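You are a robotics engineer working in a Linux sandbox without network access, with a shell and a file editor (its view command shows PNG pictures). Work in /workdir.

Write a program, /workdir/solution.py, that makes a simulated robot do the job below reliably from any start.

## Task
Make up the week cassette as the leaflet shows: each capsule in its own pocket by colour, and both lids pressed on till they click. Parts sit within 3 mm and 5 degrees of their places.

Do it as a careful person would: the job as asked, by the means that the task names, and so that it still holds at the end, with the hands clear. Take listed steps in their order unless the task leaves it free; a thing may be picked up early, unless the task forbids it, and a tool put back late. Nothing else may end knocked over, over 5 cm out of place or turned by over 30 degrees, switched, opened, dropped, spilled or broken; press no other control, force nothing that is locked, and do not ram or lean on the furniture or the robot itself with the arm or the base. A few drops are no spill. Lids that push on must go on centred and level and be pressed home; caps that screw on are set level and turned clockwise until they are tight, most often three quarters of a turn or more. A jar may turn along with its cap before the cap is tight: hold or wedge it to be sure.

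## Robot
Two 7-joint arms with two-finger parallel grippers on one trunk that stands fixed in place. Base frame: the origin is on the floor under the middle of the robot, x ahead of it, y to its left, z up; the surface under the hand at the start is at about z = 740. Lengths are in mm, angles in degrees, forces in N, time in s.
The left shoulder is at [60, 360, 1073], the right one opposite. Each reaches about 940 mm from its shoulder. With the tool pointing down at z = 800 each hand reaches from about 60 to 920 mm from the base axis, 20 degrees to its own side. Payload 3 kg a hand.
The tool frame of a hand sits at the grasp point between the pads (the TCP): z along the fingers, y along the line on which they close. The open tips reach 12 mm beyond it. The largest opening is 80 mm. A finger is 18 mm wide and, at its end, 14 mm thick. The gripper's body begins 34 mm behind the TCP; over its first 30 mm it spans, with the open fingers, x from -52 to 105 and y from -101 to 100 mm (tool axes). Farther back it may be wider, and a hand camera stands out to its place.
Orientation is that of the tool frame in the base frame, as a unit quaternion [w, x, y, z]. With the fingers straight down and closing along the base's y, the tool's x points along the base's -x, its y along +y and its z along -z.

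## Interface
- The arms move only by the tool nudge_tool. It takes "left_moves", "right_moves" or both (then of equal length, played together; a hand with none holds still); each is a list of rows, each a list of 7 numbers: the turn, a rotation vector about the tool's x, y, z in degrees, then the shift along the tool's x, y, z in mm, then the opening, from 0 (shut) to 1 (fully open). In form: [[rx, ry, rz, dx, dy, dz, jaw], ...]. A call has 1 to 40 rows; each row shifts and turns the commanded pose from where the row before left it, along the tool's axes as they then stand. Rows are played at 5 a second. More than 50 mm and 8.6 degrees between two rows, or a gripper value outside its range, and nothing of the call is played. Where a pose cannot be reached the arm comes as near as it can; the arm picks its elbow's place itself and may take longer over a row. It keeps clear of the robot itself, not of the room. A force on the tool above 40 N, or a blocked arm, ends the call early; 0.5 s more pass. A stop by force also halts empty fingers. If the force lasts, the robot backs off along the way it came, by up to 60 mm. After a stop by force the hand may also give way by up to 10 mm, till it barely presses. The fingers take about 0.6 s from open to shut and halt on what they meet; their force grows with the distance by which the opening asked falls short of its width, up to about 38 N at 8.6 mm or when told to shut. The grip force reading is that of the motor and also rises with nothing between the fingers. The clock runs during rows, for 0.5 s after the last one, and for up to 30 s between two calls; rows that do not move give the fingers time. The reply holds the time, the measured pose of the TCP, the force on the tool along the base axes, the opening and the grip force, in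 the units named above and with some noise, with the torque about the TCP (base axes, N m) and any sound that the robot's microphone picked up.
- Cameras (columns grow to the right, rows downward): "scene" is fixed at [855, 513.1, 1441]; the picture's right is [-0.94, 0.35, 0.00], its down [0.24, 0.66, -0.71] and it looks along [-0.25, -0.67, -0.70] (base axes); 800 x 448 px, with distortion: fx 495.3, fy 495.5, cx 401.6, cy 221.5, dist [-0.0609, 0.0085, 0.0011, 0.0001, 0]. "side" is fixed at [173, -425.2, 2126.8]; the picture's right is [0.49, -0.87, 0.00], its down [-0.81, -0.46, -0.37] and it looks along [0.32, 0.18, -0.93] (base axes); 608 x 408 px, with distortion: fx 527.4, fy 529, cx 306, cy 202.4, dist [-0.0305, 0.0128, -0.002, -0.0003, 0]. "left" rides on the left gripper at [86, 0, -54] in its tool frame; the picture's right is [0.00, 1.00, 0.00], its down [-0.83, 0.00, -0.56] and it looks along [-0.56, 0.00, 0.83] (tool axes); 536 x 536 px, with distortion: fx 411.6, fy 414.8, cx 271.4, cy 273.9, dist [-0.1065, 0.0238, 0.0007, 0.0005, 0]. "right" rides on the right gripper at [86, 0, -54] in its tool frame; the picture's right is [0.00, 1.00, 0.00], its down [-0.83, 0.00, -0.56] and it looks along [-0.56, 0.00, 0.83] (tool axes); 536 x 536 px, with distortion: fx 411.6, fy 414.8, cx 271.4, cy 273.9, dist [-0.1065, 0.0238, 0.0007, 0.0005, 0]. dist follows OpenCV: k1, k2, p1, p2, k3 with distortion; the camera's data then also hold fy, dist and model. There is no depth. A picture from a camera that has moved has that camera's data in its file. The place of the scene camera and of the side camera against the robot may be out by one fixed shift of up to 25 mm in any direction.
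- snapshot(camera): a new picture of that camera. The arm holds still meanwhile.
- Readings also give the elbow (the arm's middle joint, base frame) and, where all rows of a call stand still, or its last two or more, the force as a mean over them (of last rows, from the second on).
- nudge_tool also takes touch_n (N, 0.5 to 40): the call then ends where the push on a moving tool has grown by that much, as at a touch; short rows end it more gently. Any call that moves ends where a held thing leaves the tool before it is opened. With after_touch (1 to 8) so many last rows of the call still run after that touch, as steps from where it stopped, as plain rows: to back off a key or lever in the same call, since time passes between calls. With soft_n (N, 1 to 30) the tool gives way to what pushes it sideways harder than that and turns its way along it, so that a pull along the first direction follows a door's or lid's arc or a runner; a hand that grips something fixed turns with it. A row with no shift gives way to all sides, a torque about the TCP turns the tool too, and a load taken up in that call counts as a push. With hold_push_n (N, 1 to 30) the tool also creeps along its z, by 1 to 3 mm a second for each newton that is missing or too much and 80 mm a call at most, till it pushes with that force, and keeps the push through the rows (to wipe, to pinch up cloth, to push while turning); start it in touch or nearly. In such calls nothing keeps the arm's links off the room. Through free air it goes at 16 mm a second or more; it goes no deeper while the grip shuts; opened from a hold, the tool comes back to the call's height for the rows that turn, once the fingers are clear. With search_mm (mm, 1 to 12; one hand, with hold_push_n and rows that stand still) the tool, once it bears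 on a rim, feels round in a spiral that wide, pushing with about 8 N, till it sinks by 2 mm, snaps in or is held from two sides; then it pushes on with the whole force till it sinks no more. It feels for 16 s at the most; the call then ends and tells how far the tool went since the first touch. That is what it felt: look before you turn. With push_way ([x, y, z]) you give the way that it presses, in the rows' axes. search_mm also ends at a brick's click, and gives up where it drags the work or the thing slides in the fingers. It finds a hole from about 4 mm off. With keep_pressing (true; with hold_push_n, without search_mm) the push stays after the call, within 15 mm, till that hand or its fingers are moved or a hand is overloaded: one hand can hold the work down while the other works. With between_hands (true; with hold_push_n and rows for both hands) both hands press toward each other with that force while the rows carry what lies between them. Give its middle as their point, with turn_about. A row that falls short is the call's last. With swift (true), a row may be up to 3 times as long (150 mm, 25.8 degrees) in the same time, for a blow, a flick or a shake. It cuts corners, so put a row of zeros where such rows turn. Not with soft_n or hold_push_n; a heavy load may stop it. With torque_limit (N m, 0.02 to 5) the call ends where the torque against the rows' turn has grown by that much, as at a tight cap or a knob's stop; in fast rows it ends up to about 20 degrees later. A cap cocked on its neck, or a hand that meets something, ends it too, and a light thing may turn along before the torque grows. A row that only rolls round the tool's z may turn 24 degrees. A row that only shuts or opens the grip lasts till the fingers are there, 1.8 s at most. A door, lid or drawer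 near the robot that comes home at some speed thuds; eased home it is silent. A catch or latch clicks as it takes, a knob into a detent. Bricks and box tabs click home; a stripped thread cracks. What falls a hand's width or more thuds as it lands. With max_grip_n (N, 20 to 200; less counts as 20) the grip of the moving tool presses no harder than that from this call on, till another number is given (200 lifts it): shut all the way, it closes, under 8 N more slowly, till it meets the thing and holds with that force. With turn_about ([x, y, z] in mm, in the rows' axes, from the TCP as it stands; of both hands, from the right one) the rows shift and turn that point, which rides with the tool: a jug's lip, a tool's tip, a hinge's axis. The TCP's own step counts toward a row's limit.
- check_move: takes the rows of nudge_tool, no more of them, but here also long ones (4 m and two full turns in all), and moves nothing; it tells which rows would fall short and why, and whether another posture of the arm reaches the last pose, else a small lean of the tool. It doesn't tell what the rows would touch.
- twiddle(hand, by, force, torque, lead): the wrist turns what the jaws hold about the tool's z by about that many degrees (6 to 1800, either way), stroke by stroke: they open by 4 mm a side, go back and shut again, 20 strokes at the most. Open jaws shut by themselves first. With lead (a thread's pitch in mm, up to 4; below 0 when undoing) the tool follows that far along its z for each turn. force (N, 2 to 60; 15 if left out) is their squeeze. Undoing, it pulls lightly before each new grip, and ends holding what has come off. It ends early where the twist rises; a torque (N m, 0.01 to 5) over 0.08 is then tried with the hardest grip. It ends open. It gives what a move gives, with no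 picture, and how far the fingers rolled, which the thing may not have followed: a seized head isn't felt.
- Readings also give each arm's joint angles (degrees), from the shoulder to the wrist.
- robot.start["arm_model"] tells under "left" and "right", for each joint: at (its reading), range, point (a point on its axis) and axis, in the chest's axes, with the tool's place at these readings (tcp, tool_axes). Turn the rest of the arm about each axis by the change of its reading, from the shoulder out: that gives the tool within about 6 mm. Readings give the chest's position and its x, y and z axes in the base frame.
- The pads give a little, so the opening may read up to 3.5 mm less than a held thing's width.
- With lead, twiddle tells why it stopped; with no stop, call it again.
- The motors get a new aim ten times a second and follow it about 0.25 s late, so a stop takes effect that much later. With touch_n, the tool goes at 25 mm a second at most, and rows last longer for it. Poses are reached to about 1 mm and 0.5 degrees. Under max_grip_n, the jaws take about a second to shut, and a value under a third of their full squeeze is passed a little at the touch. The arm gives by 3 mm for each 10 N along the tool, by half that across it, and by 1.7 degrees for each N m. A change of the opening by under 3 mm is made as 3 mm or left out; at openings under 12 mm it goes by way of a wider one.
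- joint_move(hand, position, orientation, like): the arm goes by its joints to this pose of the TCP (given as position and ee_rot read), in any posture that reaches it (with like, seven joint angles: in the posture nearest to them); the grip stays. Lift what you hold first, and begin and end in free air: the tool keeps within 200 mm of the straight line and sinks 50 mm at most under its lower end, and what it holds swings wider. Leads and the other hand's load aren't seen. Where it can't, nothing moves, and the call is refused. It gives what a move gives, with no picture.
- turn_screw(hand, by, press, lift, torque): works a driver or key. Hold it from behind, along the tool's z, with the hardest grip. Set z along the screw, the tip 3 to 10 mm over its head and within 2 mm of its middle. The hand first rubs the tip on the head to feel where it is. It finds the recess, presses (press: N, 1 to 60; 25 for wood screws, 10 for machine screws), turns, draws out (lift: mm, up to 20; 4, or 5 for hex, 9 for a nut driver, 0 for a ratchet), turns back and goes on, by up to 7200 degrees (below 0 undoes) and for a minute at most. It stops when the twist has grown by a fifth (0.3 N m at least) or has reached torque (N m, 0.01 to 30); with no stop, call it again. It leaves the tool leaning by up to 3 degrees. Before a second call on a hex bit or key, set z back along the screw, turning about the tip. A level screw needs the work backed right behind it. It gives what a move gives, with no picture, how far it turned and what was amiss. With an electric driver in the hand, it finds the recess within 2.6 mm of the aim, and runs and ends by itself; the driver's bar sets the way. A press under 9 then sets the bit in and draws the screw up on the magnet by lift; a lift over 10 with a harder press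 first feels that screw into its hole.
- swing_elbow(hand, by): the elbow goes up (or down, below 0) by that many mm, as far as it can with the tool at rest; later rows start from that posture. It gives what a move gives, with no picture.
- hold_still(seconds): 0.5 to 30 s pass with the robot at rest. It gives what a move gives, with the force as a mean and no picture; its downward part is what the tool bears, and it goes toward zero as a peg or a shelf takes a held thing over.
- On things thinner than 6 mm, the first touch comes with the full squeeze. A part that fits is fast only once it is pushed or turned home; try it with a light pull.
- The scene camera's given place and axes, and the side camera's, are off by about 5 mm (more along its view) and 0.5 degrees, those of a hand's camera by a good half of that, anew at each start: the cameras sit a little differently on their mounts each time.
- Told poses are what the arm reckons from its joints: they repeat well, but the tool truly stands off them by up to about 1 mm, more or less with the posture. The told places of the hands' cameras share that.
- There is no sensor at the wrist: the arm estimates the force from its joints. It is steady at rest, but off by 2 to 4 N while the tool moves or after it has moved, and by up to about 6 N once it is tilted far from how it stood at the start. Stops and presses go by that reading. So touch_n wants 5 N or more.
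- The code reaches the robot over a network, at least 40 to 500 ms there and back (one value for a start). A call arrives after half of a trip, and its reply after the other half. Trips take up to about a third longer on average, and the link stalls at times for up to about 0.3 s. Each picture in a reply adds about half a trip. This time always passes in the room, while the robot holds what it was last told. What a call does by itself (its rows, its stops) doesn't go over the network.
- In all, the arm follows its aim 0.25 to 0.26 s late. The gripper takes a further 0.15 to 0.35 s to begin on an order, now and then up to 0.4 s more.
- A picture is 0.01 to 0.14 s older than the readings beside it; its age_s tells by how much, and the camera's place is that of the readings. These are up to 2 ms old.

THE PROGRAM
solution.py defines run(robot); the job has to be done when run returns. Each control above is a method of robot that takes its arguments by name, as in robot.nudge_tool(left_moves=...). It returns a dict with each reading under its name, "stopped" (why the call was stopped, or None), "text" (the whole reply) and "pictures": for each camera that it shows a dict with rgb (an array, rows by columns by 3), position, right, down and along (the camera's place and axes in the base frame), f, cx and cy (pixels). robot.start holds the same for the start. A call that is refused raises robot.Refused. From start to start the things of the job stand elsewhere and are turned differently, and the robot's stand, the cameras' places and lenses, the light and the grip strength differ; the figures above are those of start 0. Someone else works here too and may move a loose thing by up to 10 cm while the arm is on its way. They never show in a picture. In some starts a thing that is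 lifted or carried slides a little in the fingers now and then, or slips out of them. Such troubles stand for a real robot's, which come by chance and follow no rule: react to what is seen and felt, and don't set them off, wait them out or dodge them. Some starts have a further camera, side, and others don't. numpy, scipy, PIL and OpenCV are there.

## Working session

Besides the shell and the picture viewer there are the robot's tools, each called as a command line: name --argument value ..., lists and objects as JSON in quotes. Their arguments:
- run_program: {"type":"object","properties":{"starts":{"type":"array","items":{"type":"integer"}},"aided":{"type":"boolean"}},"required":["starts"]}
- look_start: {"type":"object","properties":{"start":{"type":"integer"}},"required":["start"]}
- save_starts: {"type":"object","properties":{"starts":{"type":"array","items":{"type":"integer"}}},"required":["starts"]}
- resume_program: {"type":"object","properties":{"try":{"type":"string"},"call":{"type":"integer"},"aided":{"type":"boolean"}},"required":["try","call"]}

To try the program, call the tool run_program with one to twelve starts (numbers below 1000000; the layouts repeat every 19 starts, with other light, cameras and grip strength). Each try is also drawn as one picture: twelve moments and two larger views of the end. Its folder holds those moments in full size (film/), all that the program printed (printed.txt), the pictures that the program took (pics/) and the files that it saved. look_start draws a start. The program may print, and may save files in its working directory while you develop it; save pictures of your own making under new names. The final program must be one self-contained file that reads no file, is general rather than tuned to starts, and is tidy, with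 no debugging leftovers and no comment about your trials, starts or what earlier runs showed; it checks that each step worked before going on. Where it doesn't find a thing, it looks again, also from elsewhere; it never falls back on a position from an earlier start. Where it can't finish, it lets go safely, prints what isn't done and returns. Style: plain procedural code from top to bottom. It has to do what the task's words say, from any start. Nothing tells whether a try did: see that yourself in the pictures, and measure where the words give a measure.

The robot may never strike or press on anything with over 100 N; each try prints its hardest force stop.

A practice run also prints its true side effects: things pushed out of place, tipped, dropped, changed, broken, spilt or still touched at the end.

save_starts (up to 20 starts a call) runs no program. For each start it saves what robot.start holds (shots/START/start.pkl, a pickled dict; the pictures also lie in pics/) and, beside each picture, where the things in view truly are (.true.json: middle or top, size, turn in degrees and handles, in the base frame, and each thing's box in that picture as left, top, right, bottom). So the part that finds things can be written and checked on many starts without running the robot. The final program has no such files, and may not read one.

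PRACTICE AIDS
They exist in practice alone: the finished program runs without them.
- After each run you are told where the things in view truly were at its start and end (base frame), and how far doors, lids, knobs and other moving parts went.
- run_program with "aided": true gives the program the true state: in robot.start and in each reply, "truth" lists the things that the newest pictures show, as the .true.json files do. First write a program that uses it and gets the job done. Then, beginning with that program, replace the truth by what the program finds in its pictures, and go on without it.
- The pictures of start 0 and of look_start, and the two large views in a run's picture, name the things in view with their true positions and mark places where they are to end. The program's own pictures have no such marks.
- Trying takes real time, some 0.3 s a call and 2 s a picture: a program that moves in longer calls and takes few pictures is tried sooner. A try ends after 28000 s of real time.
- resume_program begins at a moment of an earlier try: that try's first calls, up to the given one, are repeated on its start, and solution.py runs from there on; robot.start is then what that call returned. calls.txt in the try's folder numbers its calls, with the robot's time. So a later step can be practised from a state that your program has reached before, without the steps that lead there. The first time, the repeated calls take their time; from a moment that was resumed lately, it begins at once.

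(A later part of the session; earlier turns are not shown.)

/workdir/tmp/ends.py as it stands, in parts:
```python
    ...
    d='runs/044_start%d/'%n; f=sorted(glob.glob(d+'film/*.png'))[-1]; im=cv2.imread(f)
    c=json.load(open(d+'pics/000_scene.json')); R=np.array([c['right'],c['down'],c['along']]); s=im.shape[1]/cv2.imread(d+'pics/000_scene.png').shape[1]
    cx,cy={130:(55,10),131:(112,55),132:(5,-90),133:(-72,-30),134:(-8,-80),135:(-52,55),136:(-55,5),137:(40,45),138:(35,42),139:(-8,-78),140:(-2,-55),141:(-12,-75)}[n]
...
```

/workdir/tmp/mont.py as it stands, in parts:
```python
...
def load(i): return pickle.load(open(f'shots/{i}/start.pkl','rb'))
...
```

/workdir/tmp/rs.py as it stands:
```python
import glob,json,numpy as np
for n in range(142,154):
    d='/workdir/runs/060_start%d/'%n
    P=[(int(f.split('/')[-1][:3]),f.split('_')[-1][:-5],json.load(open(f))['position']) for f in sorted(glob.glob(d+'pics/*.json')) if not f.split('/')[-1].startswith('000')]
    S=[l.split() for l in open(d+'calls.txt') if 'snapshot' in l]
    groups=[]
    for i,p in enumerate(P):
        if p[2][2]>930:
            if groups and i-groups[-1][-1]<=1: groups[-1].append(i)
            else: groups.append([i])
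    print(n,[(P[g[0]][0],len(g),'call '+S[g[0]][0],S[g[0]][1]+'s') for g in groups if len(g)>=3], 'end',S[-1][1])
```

```bash
cd /workdir; cat tmp/jd.py
```

```text
import sys,numpy as np
# line: start | cassette x y yaw | morning x y yaw | evening x y yaw | 13 x (x y yaw) in the listed order
ORDER='GRGRGWWKWKRKG'; PLAN={1:'GRGRGWW',-1:'KWKRKGK'}
def w(a,p): return (a+p/2)%p-p/2
for l in sys.stdin:
    if not l.strip(): continue
    v=np.array(l.replace('|',' ').split(),float); n=int(v[0]); v=v[1:].reshape(-1,3); c=v[0]; assert len(v)==16,(n,len(v))
    def loc(p,o,yaw): a=np.radians(yaw); return np.array([[np.cos(a),np.sin(a)],[-np.sin(a),np.cos(a)]])@(p[:2]-o[:2])
    s=[(loc(v[i],c,c[2])-(-4,y),w(v[i,2]-c[2],360)) for i,y in ((1,30),(2,-30))]
    D=[];S=[];bad=[];seen=set()
    for k,t in zip(ORDER,v[3:]):
        p=loc(t,c,c[2]); r=int(np.sign(p[1])); i=int(round(p[0]/22))+3; d=p-(22*(i-3),30*r); seen.add((r,i))
        st=v[1 if r>0 else 2]; ds=loc(t,st,st[2])-(22*(i-3)+4,0)
        if PLAN[r][i]!=k: bad.append((k,r,i))
        D.append((np.hypot(*d),np.hypot(*ds),*d)); S.append(abs(w(t[2]-c[2]-90,180)))
    D=np.array(D)
    print(n,'strips %.1f mm %d deg'%(max(np.hypot(*a) for a,b in s),max(abs(b) for a,b in s)),'| capsules worst %.1f (to strip %.1f) mm, %d deg'%(D[:,0].max(),D[:,1].max(),max(S)),'max |dx| %.1f |dy| %.1f'%tuple(np.abs(D[:,2:]).max(0)),'wrong',bad,'pockets',len(seen))
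```

```bash
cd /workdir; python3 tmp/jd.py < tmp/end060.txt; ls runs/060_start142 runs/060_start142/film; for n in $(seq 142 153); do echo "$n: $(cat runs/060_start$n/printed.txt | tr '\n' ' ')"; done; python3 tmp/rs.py
```

```text
142 strips 1.4 mm 0 deg | capsules worst 2.1 (to strip 1.6) mm, 1 deg max |dx| 1.1 |dy| 1.7 wrong [] pockets 13
143 strips 1.2 mm 0 deg | capsules worst 2.4 (to strip 1.7) mm, 7 deg max |dx| 1.6 |dy| 2.4 wrong [] pockets 13
144 strips 1.1 mm 0 deg | capsules worst 2.6 (to strip 1.8) mm, 3 deg max |dx| 1.7 |dy| 2.3 wrong [] pockets 13
145 strips 1.1 mm 0 deg | capsules worst 2.3 (to strip 2.0) mm, 2 deg max |dx| 1.8 |dy| 2.0 wrong [] pockets 13
146 strips 1.5 mm 0 deg | capsules worst 2.7 (to strip 1.8) mm, 1 deg max |dx| 2.6 |dy| 1.9 wrong [] pockets 13
147 strips 1.0 mm 0 deg | capsules worst 2.4 (to strip 2.1) mm, 3 deg max |dx| 1.7 |dy| 2.3 wrong [] pockets 13
148 strips 1.2 mm 0 deg | capsules worst 2.6 (to strip 1.9) mm, 2 deg max |dx| 1.4 |dy| 2.5 wrong [] pockets 13
149 strips 1.0 mm 0 deg | capsules worst 2.9 (to strip 2.2) mm, 3 deg max |dx| 1.1 |dy| 2.8 wrong [] pockets 13
150 strips 1.5 mm 0 deg | capsules worst 2.5 (to strip 1.9) mm, 2 deg max |dx| 1.1 |dy| 2.5 wrong [] pockets 13
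151 strips 0.7 mm 0 deg | capsules worst 1.9 (to strip 2.2) mm, 1 deg max |dx| 1.1 |dy| 1.8 wrong [] pockets 13
152 strips 1.7 mm 0 deg | capsules worst 2.3 (to strip 1.9) mm, 2 deg max |dx| 1.7 |dy| 1.9 wrong [] pockets 13
153 strips 0.7 mm 0 deg | capsules worst 2.3 (to strip 2.3) mm, 3 deg max |dx| 1.6 |dy| 2.2 wrong [] pockets 13
runs/060_start142:
calls.txt
film
film.png
pics
printed.txt
solution.py

runs/060_start142/film:
00_0s.png
01_38s.png
02_102s.png
03_128s.png
04_185s.png
05_262s.png
06_364s.png
07_507s.png
08_695s.png
09_814s.png
10_956s.png
11_1067s.png
142: The cassette is made up and both lids have clicked. 
143: The cassette is made up and both lids have clicked. 
144: The cassette is made up and both lids have clicked. 
145: The cassette is made up and both lids have clicked. 
146: The cassette is made up and both lids have clicked. 
147: The cassette is made up and both lids have clicked. 
148: The cassette is made up and both lids have clicked. 
149: The cassette is made up and both lids have clicked. 
150: The cassette is made up and both lids have clicked. 
151: The cassette is made up and both lids have clicked. 
152: The cassette is made up and both lids have clicked. 
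153: The cassette is made up and both lids have clicked. 
142 [(5, 11, 'call 4', '5.3s'), (406, 9, 'call 362', '641.2s')] end 1027.3
143 [(5, 11, 'call 4', '5.7s')] end 741.1
144 [(5, 11, 'call 4', '6.3s')] end 954.5
145 [(5, 11, 'call 4', '5.9s'), (109, 9, 'call 87', '187.8s'), (170, 9, 'call 141', '305.6s')] end 1113.4
146 [(5, 11, 'call 4', '6.0s')] end 809.7
147 [(5, 29, 'call 4', '5.4s'), (345, 9, 'call 310', '567.5s'), (389, 9, 'call 352', '640.1s')] end 1132.5
148 [(5, 11, 'call 4', '5.7s'), (63, 9, 'call 51', '101.8s'), (510, 9, 'call 465', '788.3s')] end 961.1
149 [(5, 11, 'call 4', '6.0s')] end 899.0
150 [(5, 20, 'call 4', '5.9s'), (235, 9, 'call 204', '413.9s'), (581, 9, 'call 534', '1007.6s'), (621, 9, 'call 573', '1086.4s')] end 1285.8
151 [(4, 11, 'call 4', '5.0s')] end 781.1
152 [(5, 11, 'call 4', '5.2s')] end 857.2
153 [(5, 11, 'call 4', '5.9s')] end 823.5
```

```bash
cd /workdir; cat src/h_parts.py
```

```text
# ---------------------------------------------------------------- strips and lids

def view_part(work, hand, part, fit, yaw):
    """Two close views of a loose strip or lid along the given yaw.  Returns its pose, or None, and the first view."""
    here = hand_pose(work, hand)
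    stands = [pose(part[:3, 3], yaw) @ pose((-45, aside, 100)) for aside in (40, -40)]
    travel(work, hand, min(stands, key=lambda stand: strain(work, hand, stand) + gap(stand, here)[0] / 100))
    views = [look(work, hand)]
    first, part = max((fit(views, raised(level(part), height)) for height in (0, -9, 9)), key=merit_of)
    LOG('part', PS(part), round(first, 2), TRUE(work, 'strip', part))  #DBG
    if first < 0.55:
        return None, views[0]
    travel(work, hand, pose(part[:3, 3], yaw) @ pose((-12, 0, 45)))
    views.append(look(work, hand))
    merit, part = max((fit(views, level(part) @ pose((along, 0, 0))) for along in (0, 5, -5)), key=merit_of)
    LOG('part', PS(part), round(merit, 2), TRUE(work, 'strip', part))  #DBG
    return part if merit > max(0.7, first - 0.3) else None, views[0]


def easiest(work, hand, frame, grip=pose(15 * UP)):
    """Of a thing's pose and the same turned by half a turn, the one at which that grip suits the arm better."""
    return min((frame, frame @ pose(yaw=180)), key=lambda option: strain(work, hand, option @ grip))


def holds(work, hand, width):
    return work["opening"][hand] == 0 and abs(grip_width(work, hand) - width) < 3


def grasp_part(work, hand, part, grip, width, opening):
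    """Close the fingers at the grip pose on a strip or lid of that width.  Returns its pose in the hand, or None."""
    grasp = part @ grip
    above = grasp @ pose(22 * UP)
    set_fingers(work, hand, opening)
    if not move(work, hand, above) or not settle(work, hand, above, 0.6):
        return None
    lower(work, hand, (inverse(grasp) @ hand_pose(work, hand))[2, 3], 5, way=-grasp[:3, 2])
    error = inverse(grasp) @ hand_pose(work, hand)
    LOG('grasp', PS(error))  #DBG
    if error[2, 3] < 4:
        set_fingers(work, hand, 0)
    if not holds(work, hand, width):
        LOG('width', grip_width(work, hand))  #DBG
        set_fingers(work, hand, opening)
        return None
    return inverse(grip @ pose(error[:3, 3] * (1, 0, 1), 0, (0, lean_of(error)[1])))


def fit_held(view, outline, held):
    """The pose in the hand of the strip or lid that it holds: as before, unless it has clearly slid."""
    views = stark([from_hand(view)])
    _, before, _ = fit_outline(views, outline, held, (0.05,) * 6, (1, 0.8))
    starts = [pose((x, 0, z), 0, (0, tip)) @ held
              for tip in (0, 4, -4, 8, -8, 14, -14) for x, z in ((0, 0), (0, -4), (4, -2), (-4, -2))]
    frame, share, _ = best_fit(views, outline, starts, (2, 0.5, 2, 1, 3, 1), (4, 2, 1, 0.8), 0 if before > 0.75 else 1)
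    LOG('held', PS(held), round(before, 2), PS(frame), round(share, 2))  #DBG
    return frame if share > max(0.6, before + np.clip(0.6 * (1 - before), 0.07, 0.15)) else held


def put_down(work, hand, place, held, opening):
    """Set the strip or lid down at that pose, if the hand still holds it.  Tells whether it got there."""
    grasp = place @ inverse(held)
    if grip_width(work, hand) > 3:
        rise(work, hand, TABLE + 70)
        move(work, hand, raised(grasp, max(TABLE + 70 - grasp[2, 3], 10)))
    arrived = grip_width(work, hand) > 3
    if arrived:
        lower(work, hand, hand_pose(work, hand)[2, 3] - grasp[2, 3] + 5, 15)
    set_fingers(work, hand, opening)
    rise(work, hand, TABLE + 70)
    return arrived


def way_in(work, hand, goal):
    """A way to a pose over a bay by an end of the cassette, since a part that slips over its side turns over."""
    here = hand_pose(work, hand)
    (x, y, z), (_, side, _) = carry(inverse(work["cassette"]), [goal[:3, 3], here[:3, 3]])
    if gap(here, goal)[0] < 70:
        return []
    options = []
    for end in (x + 125, x - 125):
        corners = carry(work["cassette"], [(end, np.clip(side, -95, 95), z), (end, y, z)])
        way = [shifted(goal, corner - goal[:3, 3]) for corner in corners]
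        crowding = max(0, 120 - carry(inverse(work["sheet"]), corners)[:, 2].min())
        effort = sum(min(40 * strain(work, hand, frame), 500) for frame in way)
        options.append((gap(here, way[0])[0] + 30 * crowding + effort, way))
    return min(options, key=lambda option: option[0])[1]


def carry_over(work, hand, target, held, height, width, outline, body):
    """Carry a held strip or lid low over the table till it hangs at that height over its place.

    target is that place in the frame of the cassette, and body the corners of what the held thing hides.
    Returns its pose in the hand and the last view, or None if the thing or the cassette got lost.
    """
    for _ in range(3):
        views = []
        goal = raised(work["cassette"] @ target, height) @ inverse(held)
        rise(work, hand, goal[2, 3])
        here = hand_pose(work, hand)
        way = [pose(here[:3, 3], yaw_of(here), lean_of(goal))] + way_in(work, hand, goal)
        for back in (55, 10):
            if not move(work, hand, *way, goal @ pose((-back, 0, 0))) or not holds(work, hand, width):
                return None
            view, way = look(work, hand), []
            held = fit_held(view, outline, held)
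            views.append(hiding(view, carry(view["hand"] @ held, body)))
        if track_cassette(work, views):
            return held, views[-1]
        if not find_cassette_again(work, hand, carry(held, body)):
            break
    return None


def strip_sits(work, hand, name):
    """Look whether a strip lies down in its bay."""
    seat = work["cassette"] @ seat_of(name)
    travel(work, hand, easiest(work, hand, seat @ pose((0, 0, 76), 90)))
    views = [look(work, hand)]
    work["seated"].add(name)
    if track_cassette(work, views):
        seat = work["cassette"] @ seat_of(name)
        strip, share, _ = fit_outline(views, strip_outline, seat, (3, 3, 4, 0.05, 3, 2), (4, 2, 1.2, 1))
        distance, angle = gap(seat, strip)
        LOG('sits', PS(inverse(seat) @ strip), round(share, 2))  #DBG
        if share > 0.6 and distance < 2.5 and angle < 1.5 and strip_colour(views, strip) == name:
            return True
    work["seated"].remove(name)
    return False


def lower_strip(work, hand, name, held):
    """Carry the held strip to its bay and lower it in.  Tells whether it went down to the bay's floor."""
    body = grid((-90, 82), (-20.5, 20.5), (0.5, -STRIP_HEIGHT))
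    for _ in range(3):
        arrival = carry_over(work, hand, seat_of(name), held, 23, 2 * STRIP[1], strip_outline, body)
        if arrival is None:
            break
        held = arrival[0]
        seat = work["cassette"] @ seat_of(name) @ inverse(held)
        if (move(work, hand, raised(seat, 23), raised(seat, 12)) and settle(work, hand, raised(seat, 12), 0.45)
                and holds(work, hand, 2 * STRIP[1])):
            for x, y in ((1.8, 0), (-3.6, 0), (1.8, 1.3), (0, -2.6), (0, 1.3)):
                if touch_down(work, hand, seat) < 2.5:
                    return True
                creep(work, hand, seat[:3, :3] @ (x, y, 0), 2.0)
    return False


def plan_strip_grip(work, hand, name, strip):
    """Where on a strip the hand has room for its fingers and gets to the bay with ease, in the strip's frame."""
    options = []
    for yaw in (0, 180):
        for x in (0, 15, -15, 30, -30, 45, -45):
            grip = pose((x, 0, 4.5), yaw)
            soles = carry(strip @ grip, finger_soles(2 * STRIP[1] + 4, 43))
            lift = np.clip(np.max(ground_height(work, soles, None, 0.7) + 1 - soles[:, 2]), 0, 5)
            cost = strain(work, hand, strip @ grip) + strain(work, hand, work["cassette"] @ seat_of(name) @ grip)
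            options.append((min(cost, 100) + abs(x) / 10 + 4 * lift, raised(grip, lift)))
    return min(options, key=lambda option: option[0])[1]


def tip_upright(work, hand, name, place):
    """Look which way the pockets of a strip face that lies on its side, and push it over onto its base."""
    strip = find_tipped_strip(look_around(work, hand, place, 0), area_around(place, 150), name)
    if strip is None:
        return
    x, y, _ = -strip[:3, 2]
    side = pose(strip[:3, 3] + STRIP[1] * UP, np.degrees(np.arctan2(y, x)))
    set_fingers(work, hand, 0)
    travel(work, hand, side @ pose((-16, 0, 40)))
    if not lower(work, hand, 47 - FINGER_TIP, 5):
        creep(work, hand, 34 * side[:3, 0], 2.0, touch_n=12)
    rise(work, hand, TABLE + 90)


def move_strip(work, hand, name, strip):
    """Take a strip from about this pose to its bay.  Tells whether it lies there."""
    if strip[2, 2] < 0.6:
        tip_upright(work, hand, name, strip[:3, 3])
        return False
    work["opening"][hand] = 60
    strip = easiest(work, hand, strip)
    strip, view = view_part(work, hand, strip, fit_strip, yaw_of(strip))
    tab = None if strip is None or strip_colour([view], strip) != name else has_tab(view, strip)
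    if tab is None:
        return False
    strip = strip if tab else strip @ pose(yaw=180)
    grip = plan_strip_grip(work, hand, name, strip)
    if abs(wrap(yaw_of(strip @ grip) - yaw_of(view["hand"]))) > 90:
        strip, _ = view_part(work, hand, strip, fit_strip, yaw_of(strip @ grip))
    held = None if strip is None else grasp_part(work, hand, strip, grip, 2 * STRIP[1], 43)
    if held is None:
        return False
    if not lower_strip(work, hand, name, held):
        put_down(work, hand, strip, held, 43)
        return False
    set_fingers(work, hand, 43)
    return strip_sits(work, hand, name)


def seat_strip(work, name):
    """Go on till a strip lies in its bay; after each mishap the whole table is looked over anew."""
    for attempt in range(8):
        strip = work["strips"].pop(name, None)
        if strip is not None:
            costs = {hand: min(100, strain(work, hand, easiest(work, hand, strip))) + SIDES[hand] * 5 for hand in SIDES}
            if move_strip(work, min(costs, key=costs.get), name, strip):
                return True
        LOG('MISHAP')  #DBG
        take_stock(work, attempt)
    return False


def has_clicked(work):
    return "snap" in work["heard"] or "click" in work["heard"]


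def try_lid(work, hand, seat):
    """Lift the held lid clear and set it down lightly toward the seat pose.  Returns how far above that it rests."""
    if hand_pose(work, hand)[2, 3] < seat[2, 3] + 10:
        creep(work, hand, 7.5 * UP)
    above = raised(seat, max(8, hand_pose(work, hand)[2, 3] - seat[2, 3]))
    if move(work, hand, above) and settle(work, hand, above, 0.45) and holds(work, hand, 2 * HANDLE[1]):
        return touch_down(work, hand, seat)
    return np.inf


def ease_on(work, hand, seat, surely_down):
    """Set the held lid lightly on its strip.  Tells whether it is down at both ends.

    An end that rests on the rim lifts the lid by only two millimetres, and pressing it then would jolt the capsules
    askew.  So unless it comes lower than the height surely_down, it is tried at several places to compare.
    """
    for y in (0, 1.5, -1.5):
        heights = {}
        for x in (0.6, 2.0, -0.9):
            heights[x] = try_lid(work, hand, seat @ pose((x, y, 0)))
            if has_clicked(work) or heights[x] < surely_down:
                return True
        lowest = min(heights.values())
        if lowest < 4:
            middle = np.mean([x for x in heights if heights[x] < lowest + 0.8])
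            if try_lid(work, hand, seat @ pose((middle, y, 0))) < lowest + 0.8 or has_clicked(work):
                return True
    return False


def press_home(work, hand):
    """Press the lid little by little till it clicks, and ease off again."""
    top, depth = hand_pose(work, hand)[2, 3], 0
    while not has_clicked(work) and depth < 30:
        if creep(work, hand, -1.9 * UP):
            return
        depth += 1.9
    LOG('pressed', round(depth, 1), round(top - hand_pose(work, hand)[2, 3], 1), work["reading"][hand + "_force"], JOLT(work))  #DBG
    creep(work, hand, (depth - top + hand_pose(work, hand)[2, 3]) * UP)
    LOG('eased', round(top - hand_pose(work, hand)[2, 3], 1), work["reading"][hand + "_force"], JOLT(work))  #DBG


def press_lid(work, hand, name, grasped, slant):
    """Carry the lid, grasped at that pose in the hand, to its strip and press it on.  Tells whether it clicked.

    A lid that has tipped in the fingers by more than slant would not go on level, and is not tried.
    """
    handle = grid((-18, 18), (-7, 7), (0, HANDLE_HEIGHT))
    target = inverse(work["cassette"]) @ easiest(work, hand, work["cassette"] @ raised(seat_of(name), LID_SEAT))
    held = fit_held(look(work, hand), lid_outline, grasped) if rise(work, hand, TABLE + 65) else grasped
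    arrival = carry_over(work, hand, target, held, 24, 2 * HANDLE[1], lid_outline, handle)
    if arrival is None or gap(grasped, arrival[0])[1] > slant:
        return False
    held, view = arrival
    strip, _, _ = fit_outline([view], strip_outline, work["cassette"] @ seat_of(name),
                              (0.7, 0.7, 0.3, 0.1, 0.1, 0.5), (1.2, 1, 0.8))
    LOG('strip under lid', PS(inverse(work["cassette"] @ seat_of(name)) @ strip), JOLT(work))  #DBG
    seat = level(strip) @ inverse(seat_of(name)) @ target @ inverse(held)
    work["heard"] = ""
    slide = max(0, grasped[2, 3] - held[2, 3])
    if move(work, hand, raised(seat, 24), raised(seat, 12)) and ease_on(work, hand, seat, 1.9 - slide):
        press_home(work, hand)
    if not has_clicked(work):
        creep(work, hand, 8 * UP)
    return has_clicked(work)


def is_off_cassette(work, lid):
    return box_distance(work["cassette"], CASSETTE, carry(lid, rectangle(0, 0, 0, *LID, 0)[:, :3])).min() > 2


def plan_lid_grip(work, lid):
    """The cost of taking a lid, the hand, the lid's pose that suits, the grip in its frame and the grip's width.

    The handle is taken by its sides, so far back that the camera sees the lid's end; by its ends if there is no room.
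    """
    options = []
    for hand in SIDES:
        back = np.clip(work["mount"][hand][0, 3] + LID[0] + 4, 0, 6)
        for cost, grip, width in ((0, pose((-back, 0, 0)), 2 * HANDLE[1]), (50, pose(yaw=90), 2 * HANDLE[0])):
            grip = raised(grip, FINGER_TIP + 2.5)
            frame = easiest(work, hand, lid, grip)
            cost += min(100, strain(work, hand, level(frame) @ grip)) + SIDES[hand] * 5
            options.append((cost - lid[2, 3] / 2 + lid[0, 3] / 100, hand, frame, grip, width))
    return min(options, key=lambda option: option[0])


def is_loose_lid(work, lid):
    """Whether a close look has found a lid that is not accounted for, in a pose that is not sunk into other things."""
    if lid is None or is_known_lid(work, lid):
        return False
    plate = carry(lid, grid(np.arange(-80, 81, 8), np.arange(-18, 19, 6), 0))
    return np.max(ground_height(work, plate, None, 0) - plate[:, 2]) < 7.5


def view_lid(work, hand, guess, grip):
    """The pose of a loose lid from close by, or None; if it is not at the guess, it is sought nearby."""
    work["opening"][hand] = 44
    lid, view = view_part(work, hand, guess, fit_lid, yaw_of(guess @ grip))
    if is_loose_lid(work, lid):
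        return lid
    nearby = [lid for merit, lid in loose_lids(work, [view], area_around(guess[:3, 3], 150)) if merit > 0.75]
    for guess in nearby[:2]:
        guess = easiest(work, hand, guess, grip)
        lid, _ = view_part(work, hand, guess, fit_lid, yaw_of(guess @ grip))
        if is_loose_lid(work, lid):
            return lid
    return None


def confirm_lids(work):
    """List only the lids that a close look bears out.  One that is missing may lie on the cassette, hard to see."""
    seats = [work["cassette"] @ raised(seat_of(name), LID_HEIGHT) for name in ROWS]
    guesses, work["lids"] = work["lids"] + seats + work["doubts"][:3], []
    for guess in guesses:
        if len(work["lids"]) + len(work["closed"]) < len(ROWS):
            _, hand, guess, grip, _ = plan_lid_grip(work, guess)
            lid = view_lid(work, hand, guess, grip)
            if lid is not None:
                work["lids"].append(lid)
    LOG('confirmed', *map(PS, work["lids"]))  #DBG


def move_lid(work, name, slant):
    """Take the handiest loose lid to a strip, or to a place where it can be taken better.  False after a mishap."""
    work["lids"].sort(key=lambda lid: plan_lid_grip(work, lid)[0])
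    _, hand, guess, grip, width = plan_lid_grip(work, work["lids"].pop(0))
    lid = view_lid(work, hand, guess, grip)
    held = None if lid is None else grasp_part(work, hand, lid, grip, width, width + 12)
    if held is None:
        return False
    if width == 2 * HANDLE[1] and is_off_cassette(work, lid) and press_lid(work, hand, name, held, slant):
        work["closed"].add(name)
        set_fingers(work, hand, width + 12)
        LOG('opened', JOLT(work))  #DBG
        return rise(work, hand, TABLE + 90)
    place = easiest(work, hand, raised(free_place(work, hand, (96, 44)), LID_HEIGHT), inverse(held))
    LOG('SET ASIDE', PS(place))  #DBG
    if not put_down(work, hand, place, held, width + 12):
        return False
    work["lids"].append(place)
    return True


def close_strip(work, name):
    """Go on till a lid has clicked on a strip; after each mishap the table and the open pockets are looked over."""
    open_rows = [row for row in ROWS if row not in work["closed"]]
    for attempt in range(10):
        if attempt and sum(is_off_cassette(work, lid) for lid in work["lids"]) == len(open_rows):
            for row in open_rows:
                for index in range(len(POCKETS)):
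                    straighten(work, row, index)
        ready = len(work["lids"]) >= (len(open_rows) if attempt < 5 else 1)
        if not (ready and move_lid(work, name, 2.5 + attempt / 2)):
            LOG('MISHAP')  #DBG
            take_stock(work, attempt)
            confirm_lids(work)
        if name in work["closed"]:
            return True
    return False
```

```bash
cd /workdir; cat > tmp/ends2.py <<'EOF'
import sys,glob,json,cv2,numpy as np
# last hand picture + last scene frame of each try
run,file=sys.argv[1],sys.argv[2]; sel=list(map(int,sys.argv[3:]))
ends={int(l.split()[0]):list(map(float,l.split()[1:4])) for l in open(file)}
tiles=[]
for n,(x,y,yaw) in ends.items():
    if sel and n not in sel: continue
    d='runs/%s_start%d/'%(run,n)
    f=sorted(glob.glob(d+'pics/*.png'))[-2:]
    row=[cv2.resize(cv2.imread(g),(380,380),interpolation=cv2.INTER_AREA) for g in f]
    t=np.hstack(row); cv2.putText(t,str(n),(4,18),0,.6,(0,255,255),2); tiles.append(t)
cv2.imwrite('tmp/o.png',np.vstack([np.hstack(tiles[i:i+2]) for i in range(0,len(tiles),2)]))
EOF
python3 tmp/ends2.py 060 tmp/end060.txt 142 143 144 145 146 147; cp tmp/o.png tmp/o1.png; python3 tmp/ends2.py 060 tmp/end060.txt 148 149 150 151 152 153; cp tmp/o.png tmp/o2.png; cat src/i_*.py | tail -90; ls src
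```

```text
def straighten(work, name, index):
    """Roll a capsule that lies askew against its pocket's side till it lies straight."""
    hand = min(SIDES, key=lambda hand: plan_stroke(work, hand, name, index)[0] + 2 * (hand != work["busy"]))
    for _ in range(6):
        view = view_pocket(work, hand, name, index)
        cost, frame, across = plan_stroke(work, hand, name, index)
        if view is None or cost == np.inf or lies_well(work, view, name, index):
            return
        set_fingers(work, hand, 0)
        if travel(work, hand, raised(frame, 12)) and settle(work, hand, raised(frame, 12), 0.5):
            lower(work, hand, 13.5, 10, 14)
            LOG('  stroke', hand, PS(inverse(frame) @ hand_pose(work, hand)), round(hand_pose(work, hand)[2, 3] - frame[2, 3], 1), work["reading"][hand + "_force"], end=' ')  #DBG
            axes = (hand_pose(work, hand) @ TOOL_AXES)[:3, :3].T
            play(work, hand, [[0, 0, 0, *(axes @ step)] for step in [-UP] + [across] * 6])
            LOG('->', round(hand_pose(work, hand)[2, 3] - frame[2, 3], 1), work["reading"][hand + "_force"])  #DBG
        rise(work, hand, TABLE + 70)
        work["opening"][hand] = 18


def choose_capsule(work, name, index):
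    """The hand and the capsule to go on with, and whether that hand also reaches the pocket."""
    filling = {hand: plan_filling(work, hand, pose((0, 0, -9)), name, index)[0] for hand in SIDES}
    options = []
    for capsule in work["capsules"]:
        if capsule["colour"] == work["plan"][name][index]:
            for hand in SIDES:
                direct = filling[hand] <= max(5, min(filling.values()))
                cost = plan_grasp(work, hand, capsule)[0] + (filling[hand] if direct else 12)
                cost += 2 * (hand != work["busy"])
                cost += max(0, box_distance(work["mat"], MAT, capsule["pose"][:3, 3]) - 150) / 5
                if cost < np.inf:
                    options.append((cost, hand, capsule, direct))
    return min(options, key=lambda option: option[0])[1:] if options else None


def bring_capsule(work, name, index):
    """Take a capsule of the pocket's colour there, or to a place from which that is easier.  False after a mishap."""
    choice = choose_capsule(work, name, index)
    if choice is None:
        return False
    hand, capsule, direct = choice
    place = capsule["pose"][:3, 3]
    capsule = close_in_on(work, hand, capsule)
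    held = None if capsule is None else pick_capsule(work, hand, capsule)
    if held is None:
        work["misses"].append((hand, pose(place, yaw_of(hand_pose(work, hand)))))
        return False
    if not direct or FINGER_TIP + held[2, 3] < 2 or grip_width(work, hand) > 13:
        return lay_down(work, hand, held, capsule["colour"])
    drop_in(work, hand, held, name, index)
    if holds_capsule(work, hand):
        lay_down(work, hand, held, capsule["colour"])
        return False
    view = view_pocket(work, hand, name, index)
    content = None if view is None else pocket_content(work, view, name, index)
    if content in ("empty", None):
        return False
    work["filled"][name, index] = content
    if not lies_well(work, view, name, index):
        straighten(work, name, index)
    return True


def fill_pocket(work, name, index):
    """Go on till a capsule lies in the pocket; after each mishap the whole table is looked over anew."""
    mishaps = 0
    for _ in range(20):
        if (name, index) in work["filled"] or mishaps > 7:
            break
        if not bring_capsule(work, name, index):
            LOG('MISHAP')  #DBG
            mishaps += 1
            take_stock(work, mishaps)
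            check_pockets(work)


def check_pockets(work):
    """Look into all pockets and note what lies in them."""
    hand = min(SIDES, key=lambda hand: plan_filling(work, hand, pose((0, 0, -9)), "morning", 3)[0])
    work["opening"][hand] = 80
    for name in ROWS:
        for middle, indices in ((1, (0, 1, 2)), (4, (3, 4, 5, 6))):
            view = view_pocket(work, hand, name, middle)
            for index in indices if view is not None else ():
                content = pocket_content(work, view, name, index)
                if content == "empty":
                    work["filled"].pop((name, index), None)
                elif content:
                    work["filled"][name, index] = content
a_head.py
b_geom.py
c_view.py
d_models.py
e_search.py
f_arms.py
g_survey.py
h_parts.py
i_caps.py
j_run.py
z_debug.py
```

View /workdir/tmp/o1.png

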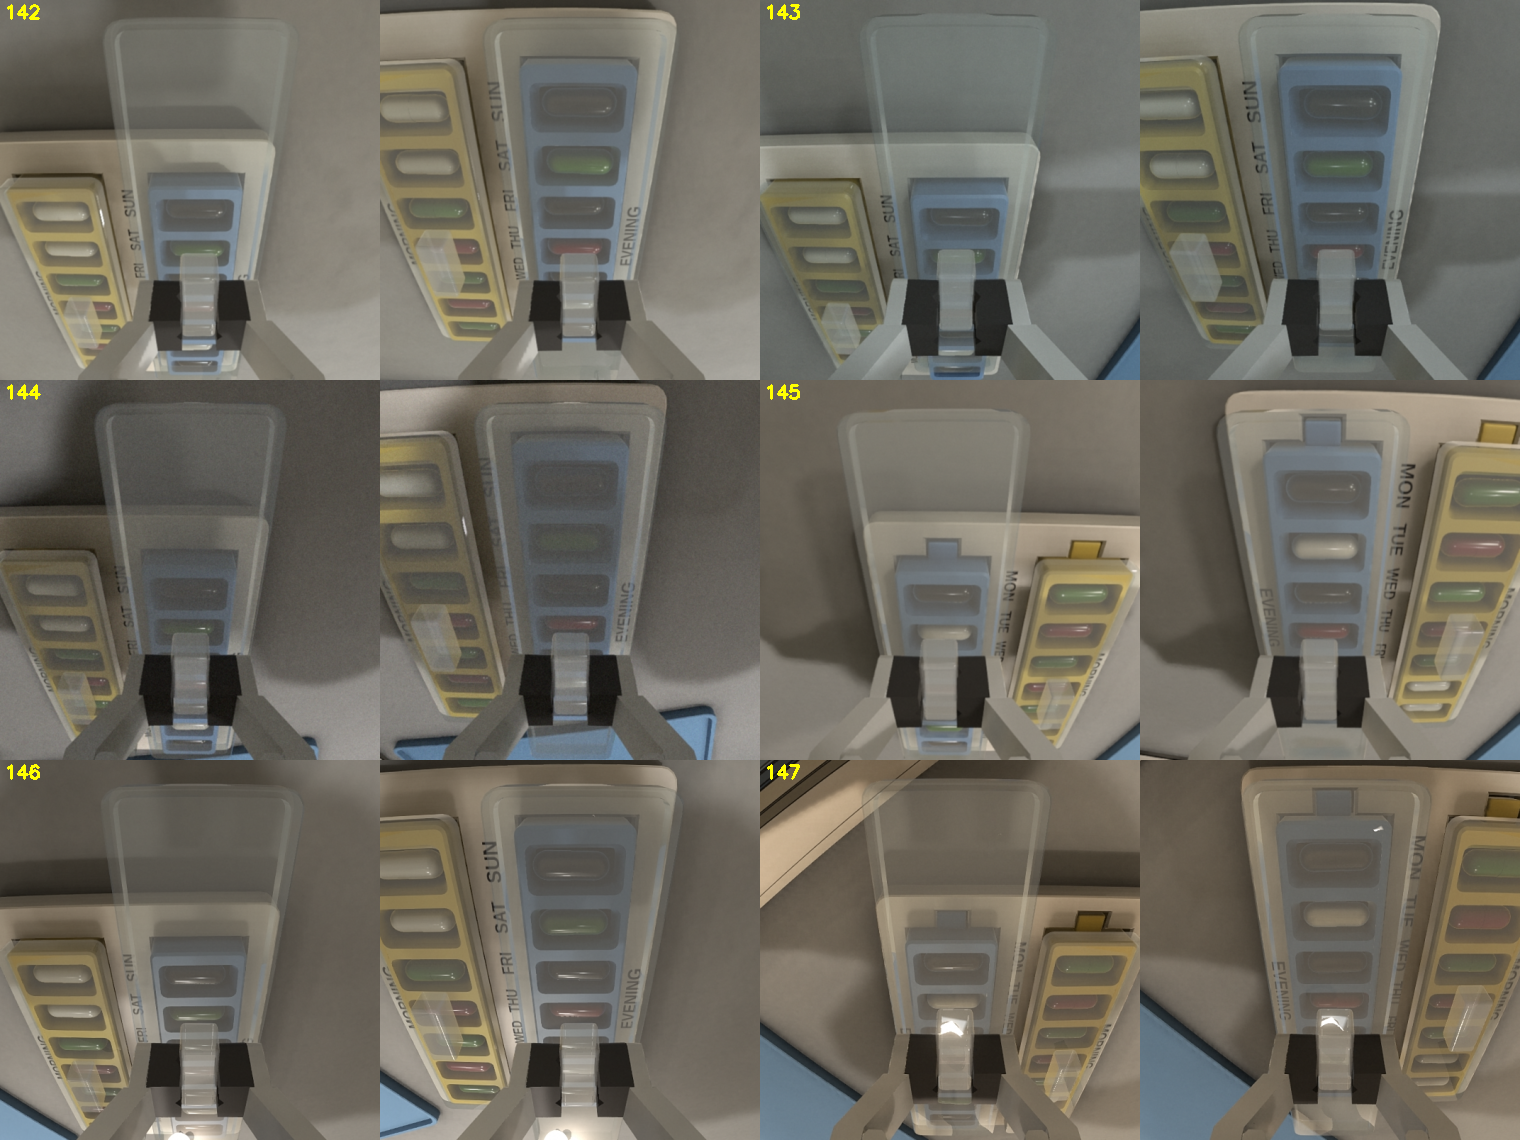

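```bash
cd /workdir; python3 - <<'EOF'
import glob,cv2
print([cv2.imread(f).shape for f in sorted(glob.glob('runs/060_start142/film/*.png'))][-2:], cv2.imread('runs/060_start142/film.png').shape)
EOF
cat src/j_run.py
```

```text
[(400, 640, 3), (400, 640, 3)] (1000, 1280, 3)

# ---------------------------------------------------------------- the job

def make_up(work):
    """Do the leaflet's steps in their order.  Returns what is left undone."""
    for round_number in range(3):
        if take_stock(work, round_number):
            break
    if work["plan"] is None or work["cassette"] is None or work["mat"] is None:
        return ["anything: the leaflet, the cassette or the mat was not found"]
    for name in ROWS:
        LOG('=== strip', name, work["reading"]["time_s"])  #DBG
        if not seat_strip(work, name):
            return [f"the {name} strip and all steps after it"]
    pockets = [(name, index) for name in ROWS for index in range(len(POCKETS))]
    for _ in range(2):
        for name, index in pockets:
            LOG('=== pocket', name, index, work["reading"]["time_s"])  #DBG
            fill_pocket(work, name, index)
        check_pockets(work)
        if len(work["filled"]) == len(pockets):
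            break
    undone = [f"{name} pocket {index + 1}" for name, index in pockets
              if work["filled"].get((name, index)) != work["plan"][name][index]]
    if undone:
        return undone + ["the lids"]
    LOG('=== lids', work["reading"]["time_s"])  #DBG
    undone = [f"the {name} lid" for name in ROWS if not close_strip(work, name)]
    FINAL(work)  #DBG
    return undone


def run(robot):
    start = robot.start
    chest = np.array(start["chest position"])
    work = {"robot": robot, "reading": start, "busy": None, "opening": dict.fromkeys(SIDES, 80.0),
            "shoulder": {hand: chest + start["arm_model"][hand]["point"][0] for hand in SIDES},
            "told": {}, "mount": {}, "gain": {}, "sheet": None, "plan": None, "cassette": None, "mat": None,
            "strips": {}, "lids": [], "capsules": [], "misses": [], "doubts": [], "heard": "",
            "seated": set(), "filled": {}, "closed": set()}
    HOOK(work)  #DBG
    try:
        park(work, "right")
        undone = make_up(work)
    except robot.Refused as refusal:
        undone = [f"the rest, after a refused move ({refusal})"]
    for hand in SIDES:
        if work["opening"][hand] == 0 and grip_width(work, hand) > 3:
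            lower(work, hand, hand_pose(work, hand)[2, 3] - TABLE - FINGER_TIP, 30)
            let_go(work, hand)
        park(work, hand)
    print("Not done: " + ", ".join(undone) if undone else "The cassette is made up and both lids have clicked.")
```

View /workdir/runs/060_start143/film.png

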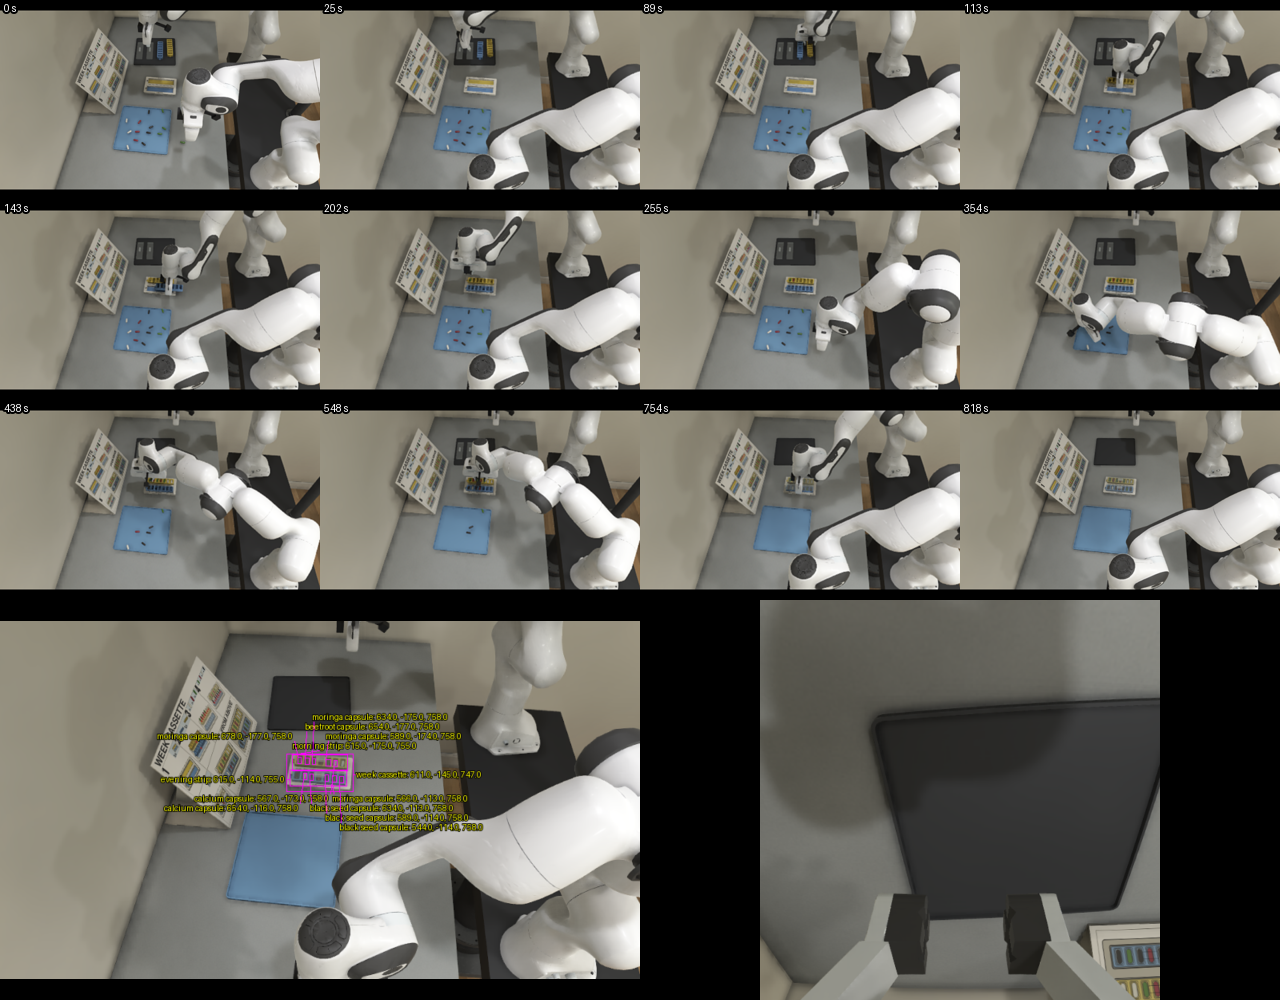

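```bash
cd /workdir; cat > tmp/ends3.py <<'EOF'
import sys,glob,json,cv2,numpy as np
run,file=sys.argv[1],sys.argv[2]
ends={int(l.split()[0]):list(map(float,l.split()[1:4])) for l in open(file)}
tiles=[]
for n,(x,y,yaw) in ends.items():
    d='runs/%s_start%d/'%(run,n); im=cv2.imread(sorted(glob.glob(d+'film/*.png'))[-1])
    c=json.load(open(d+'pics/000_scene.json')); R=np.array([c['right'],c['down'],c['along']]); h0,w0=cv2.imread(d+'pics/000_scene.png').shape[:2]
    s=min(im.shape[1]/w0,im.shape[0]/h0); ox=(im.shape[1]-s*w0)/2; oy=(im.shape[0]-s*h0)/2
    u,v=np.meshgrid(np.linspace(-135,135,400),np.linspace(92,-92,272)); a=np.radians(yaw)
    P=np.stack([x+u*np.cos(a)-v*np.sin(a),y+u*np.sin(a)+v*np.cos(a),u*0+764],-1)
    q=(P-c['position'])@R.T; px,py=q[...,0]/q[...,2],q[...,1]/q[...,2]; r2=px**2+py**2; k=1+c['dist'][0]*r2+c['dist'][1]*r2**2
    t=cv2.remap(im,(ox+s*(c['f']*px*k+c['cx'])).astype('f4'),(oy+s*(c['fy']*py*k+c['cy'])).astype('f4'),cv2.INTER_CUBIC)
    cv2.putText(t,str(n),(4,18),0,.6,(0,255,255),2); tiles.append(t)
while len(tiles)%3: tiles.append(tiles[0]*0)
cv2.imwrite('tmp/o.png',np.vstack([np.hstack(tiles[i:i+3]) for i in range(0,len(tiles),3)]))
EOF
python3 tmp/ends3.py 060 tmp/end060.txt
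```

```text
(no output)
```

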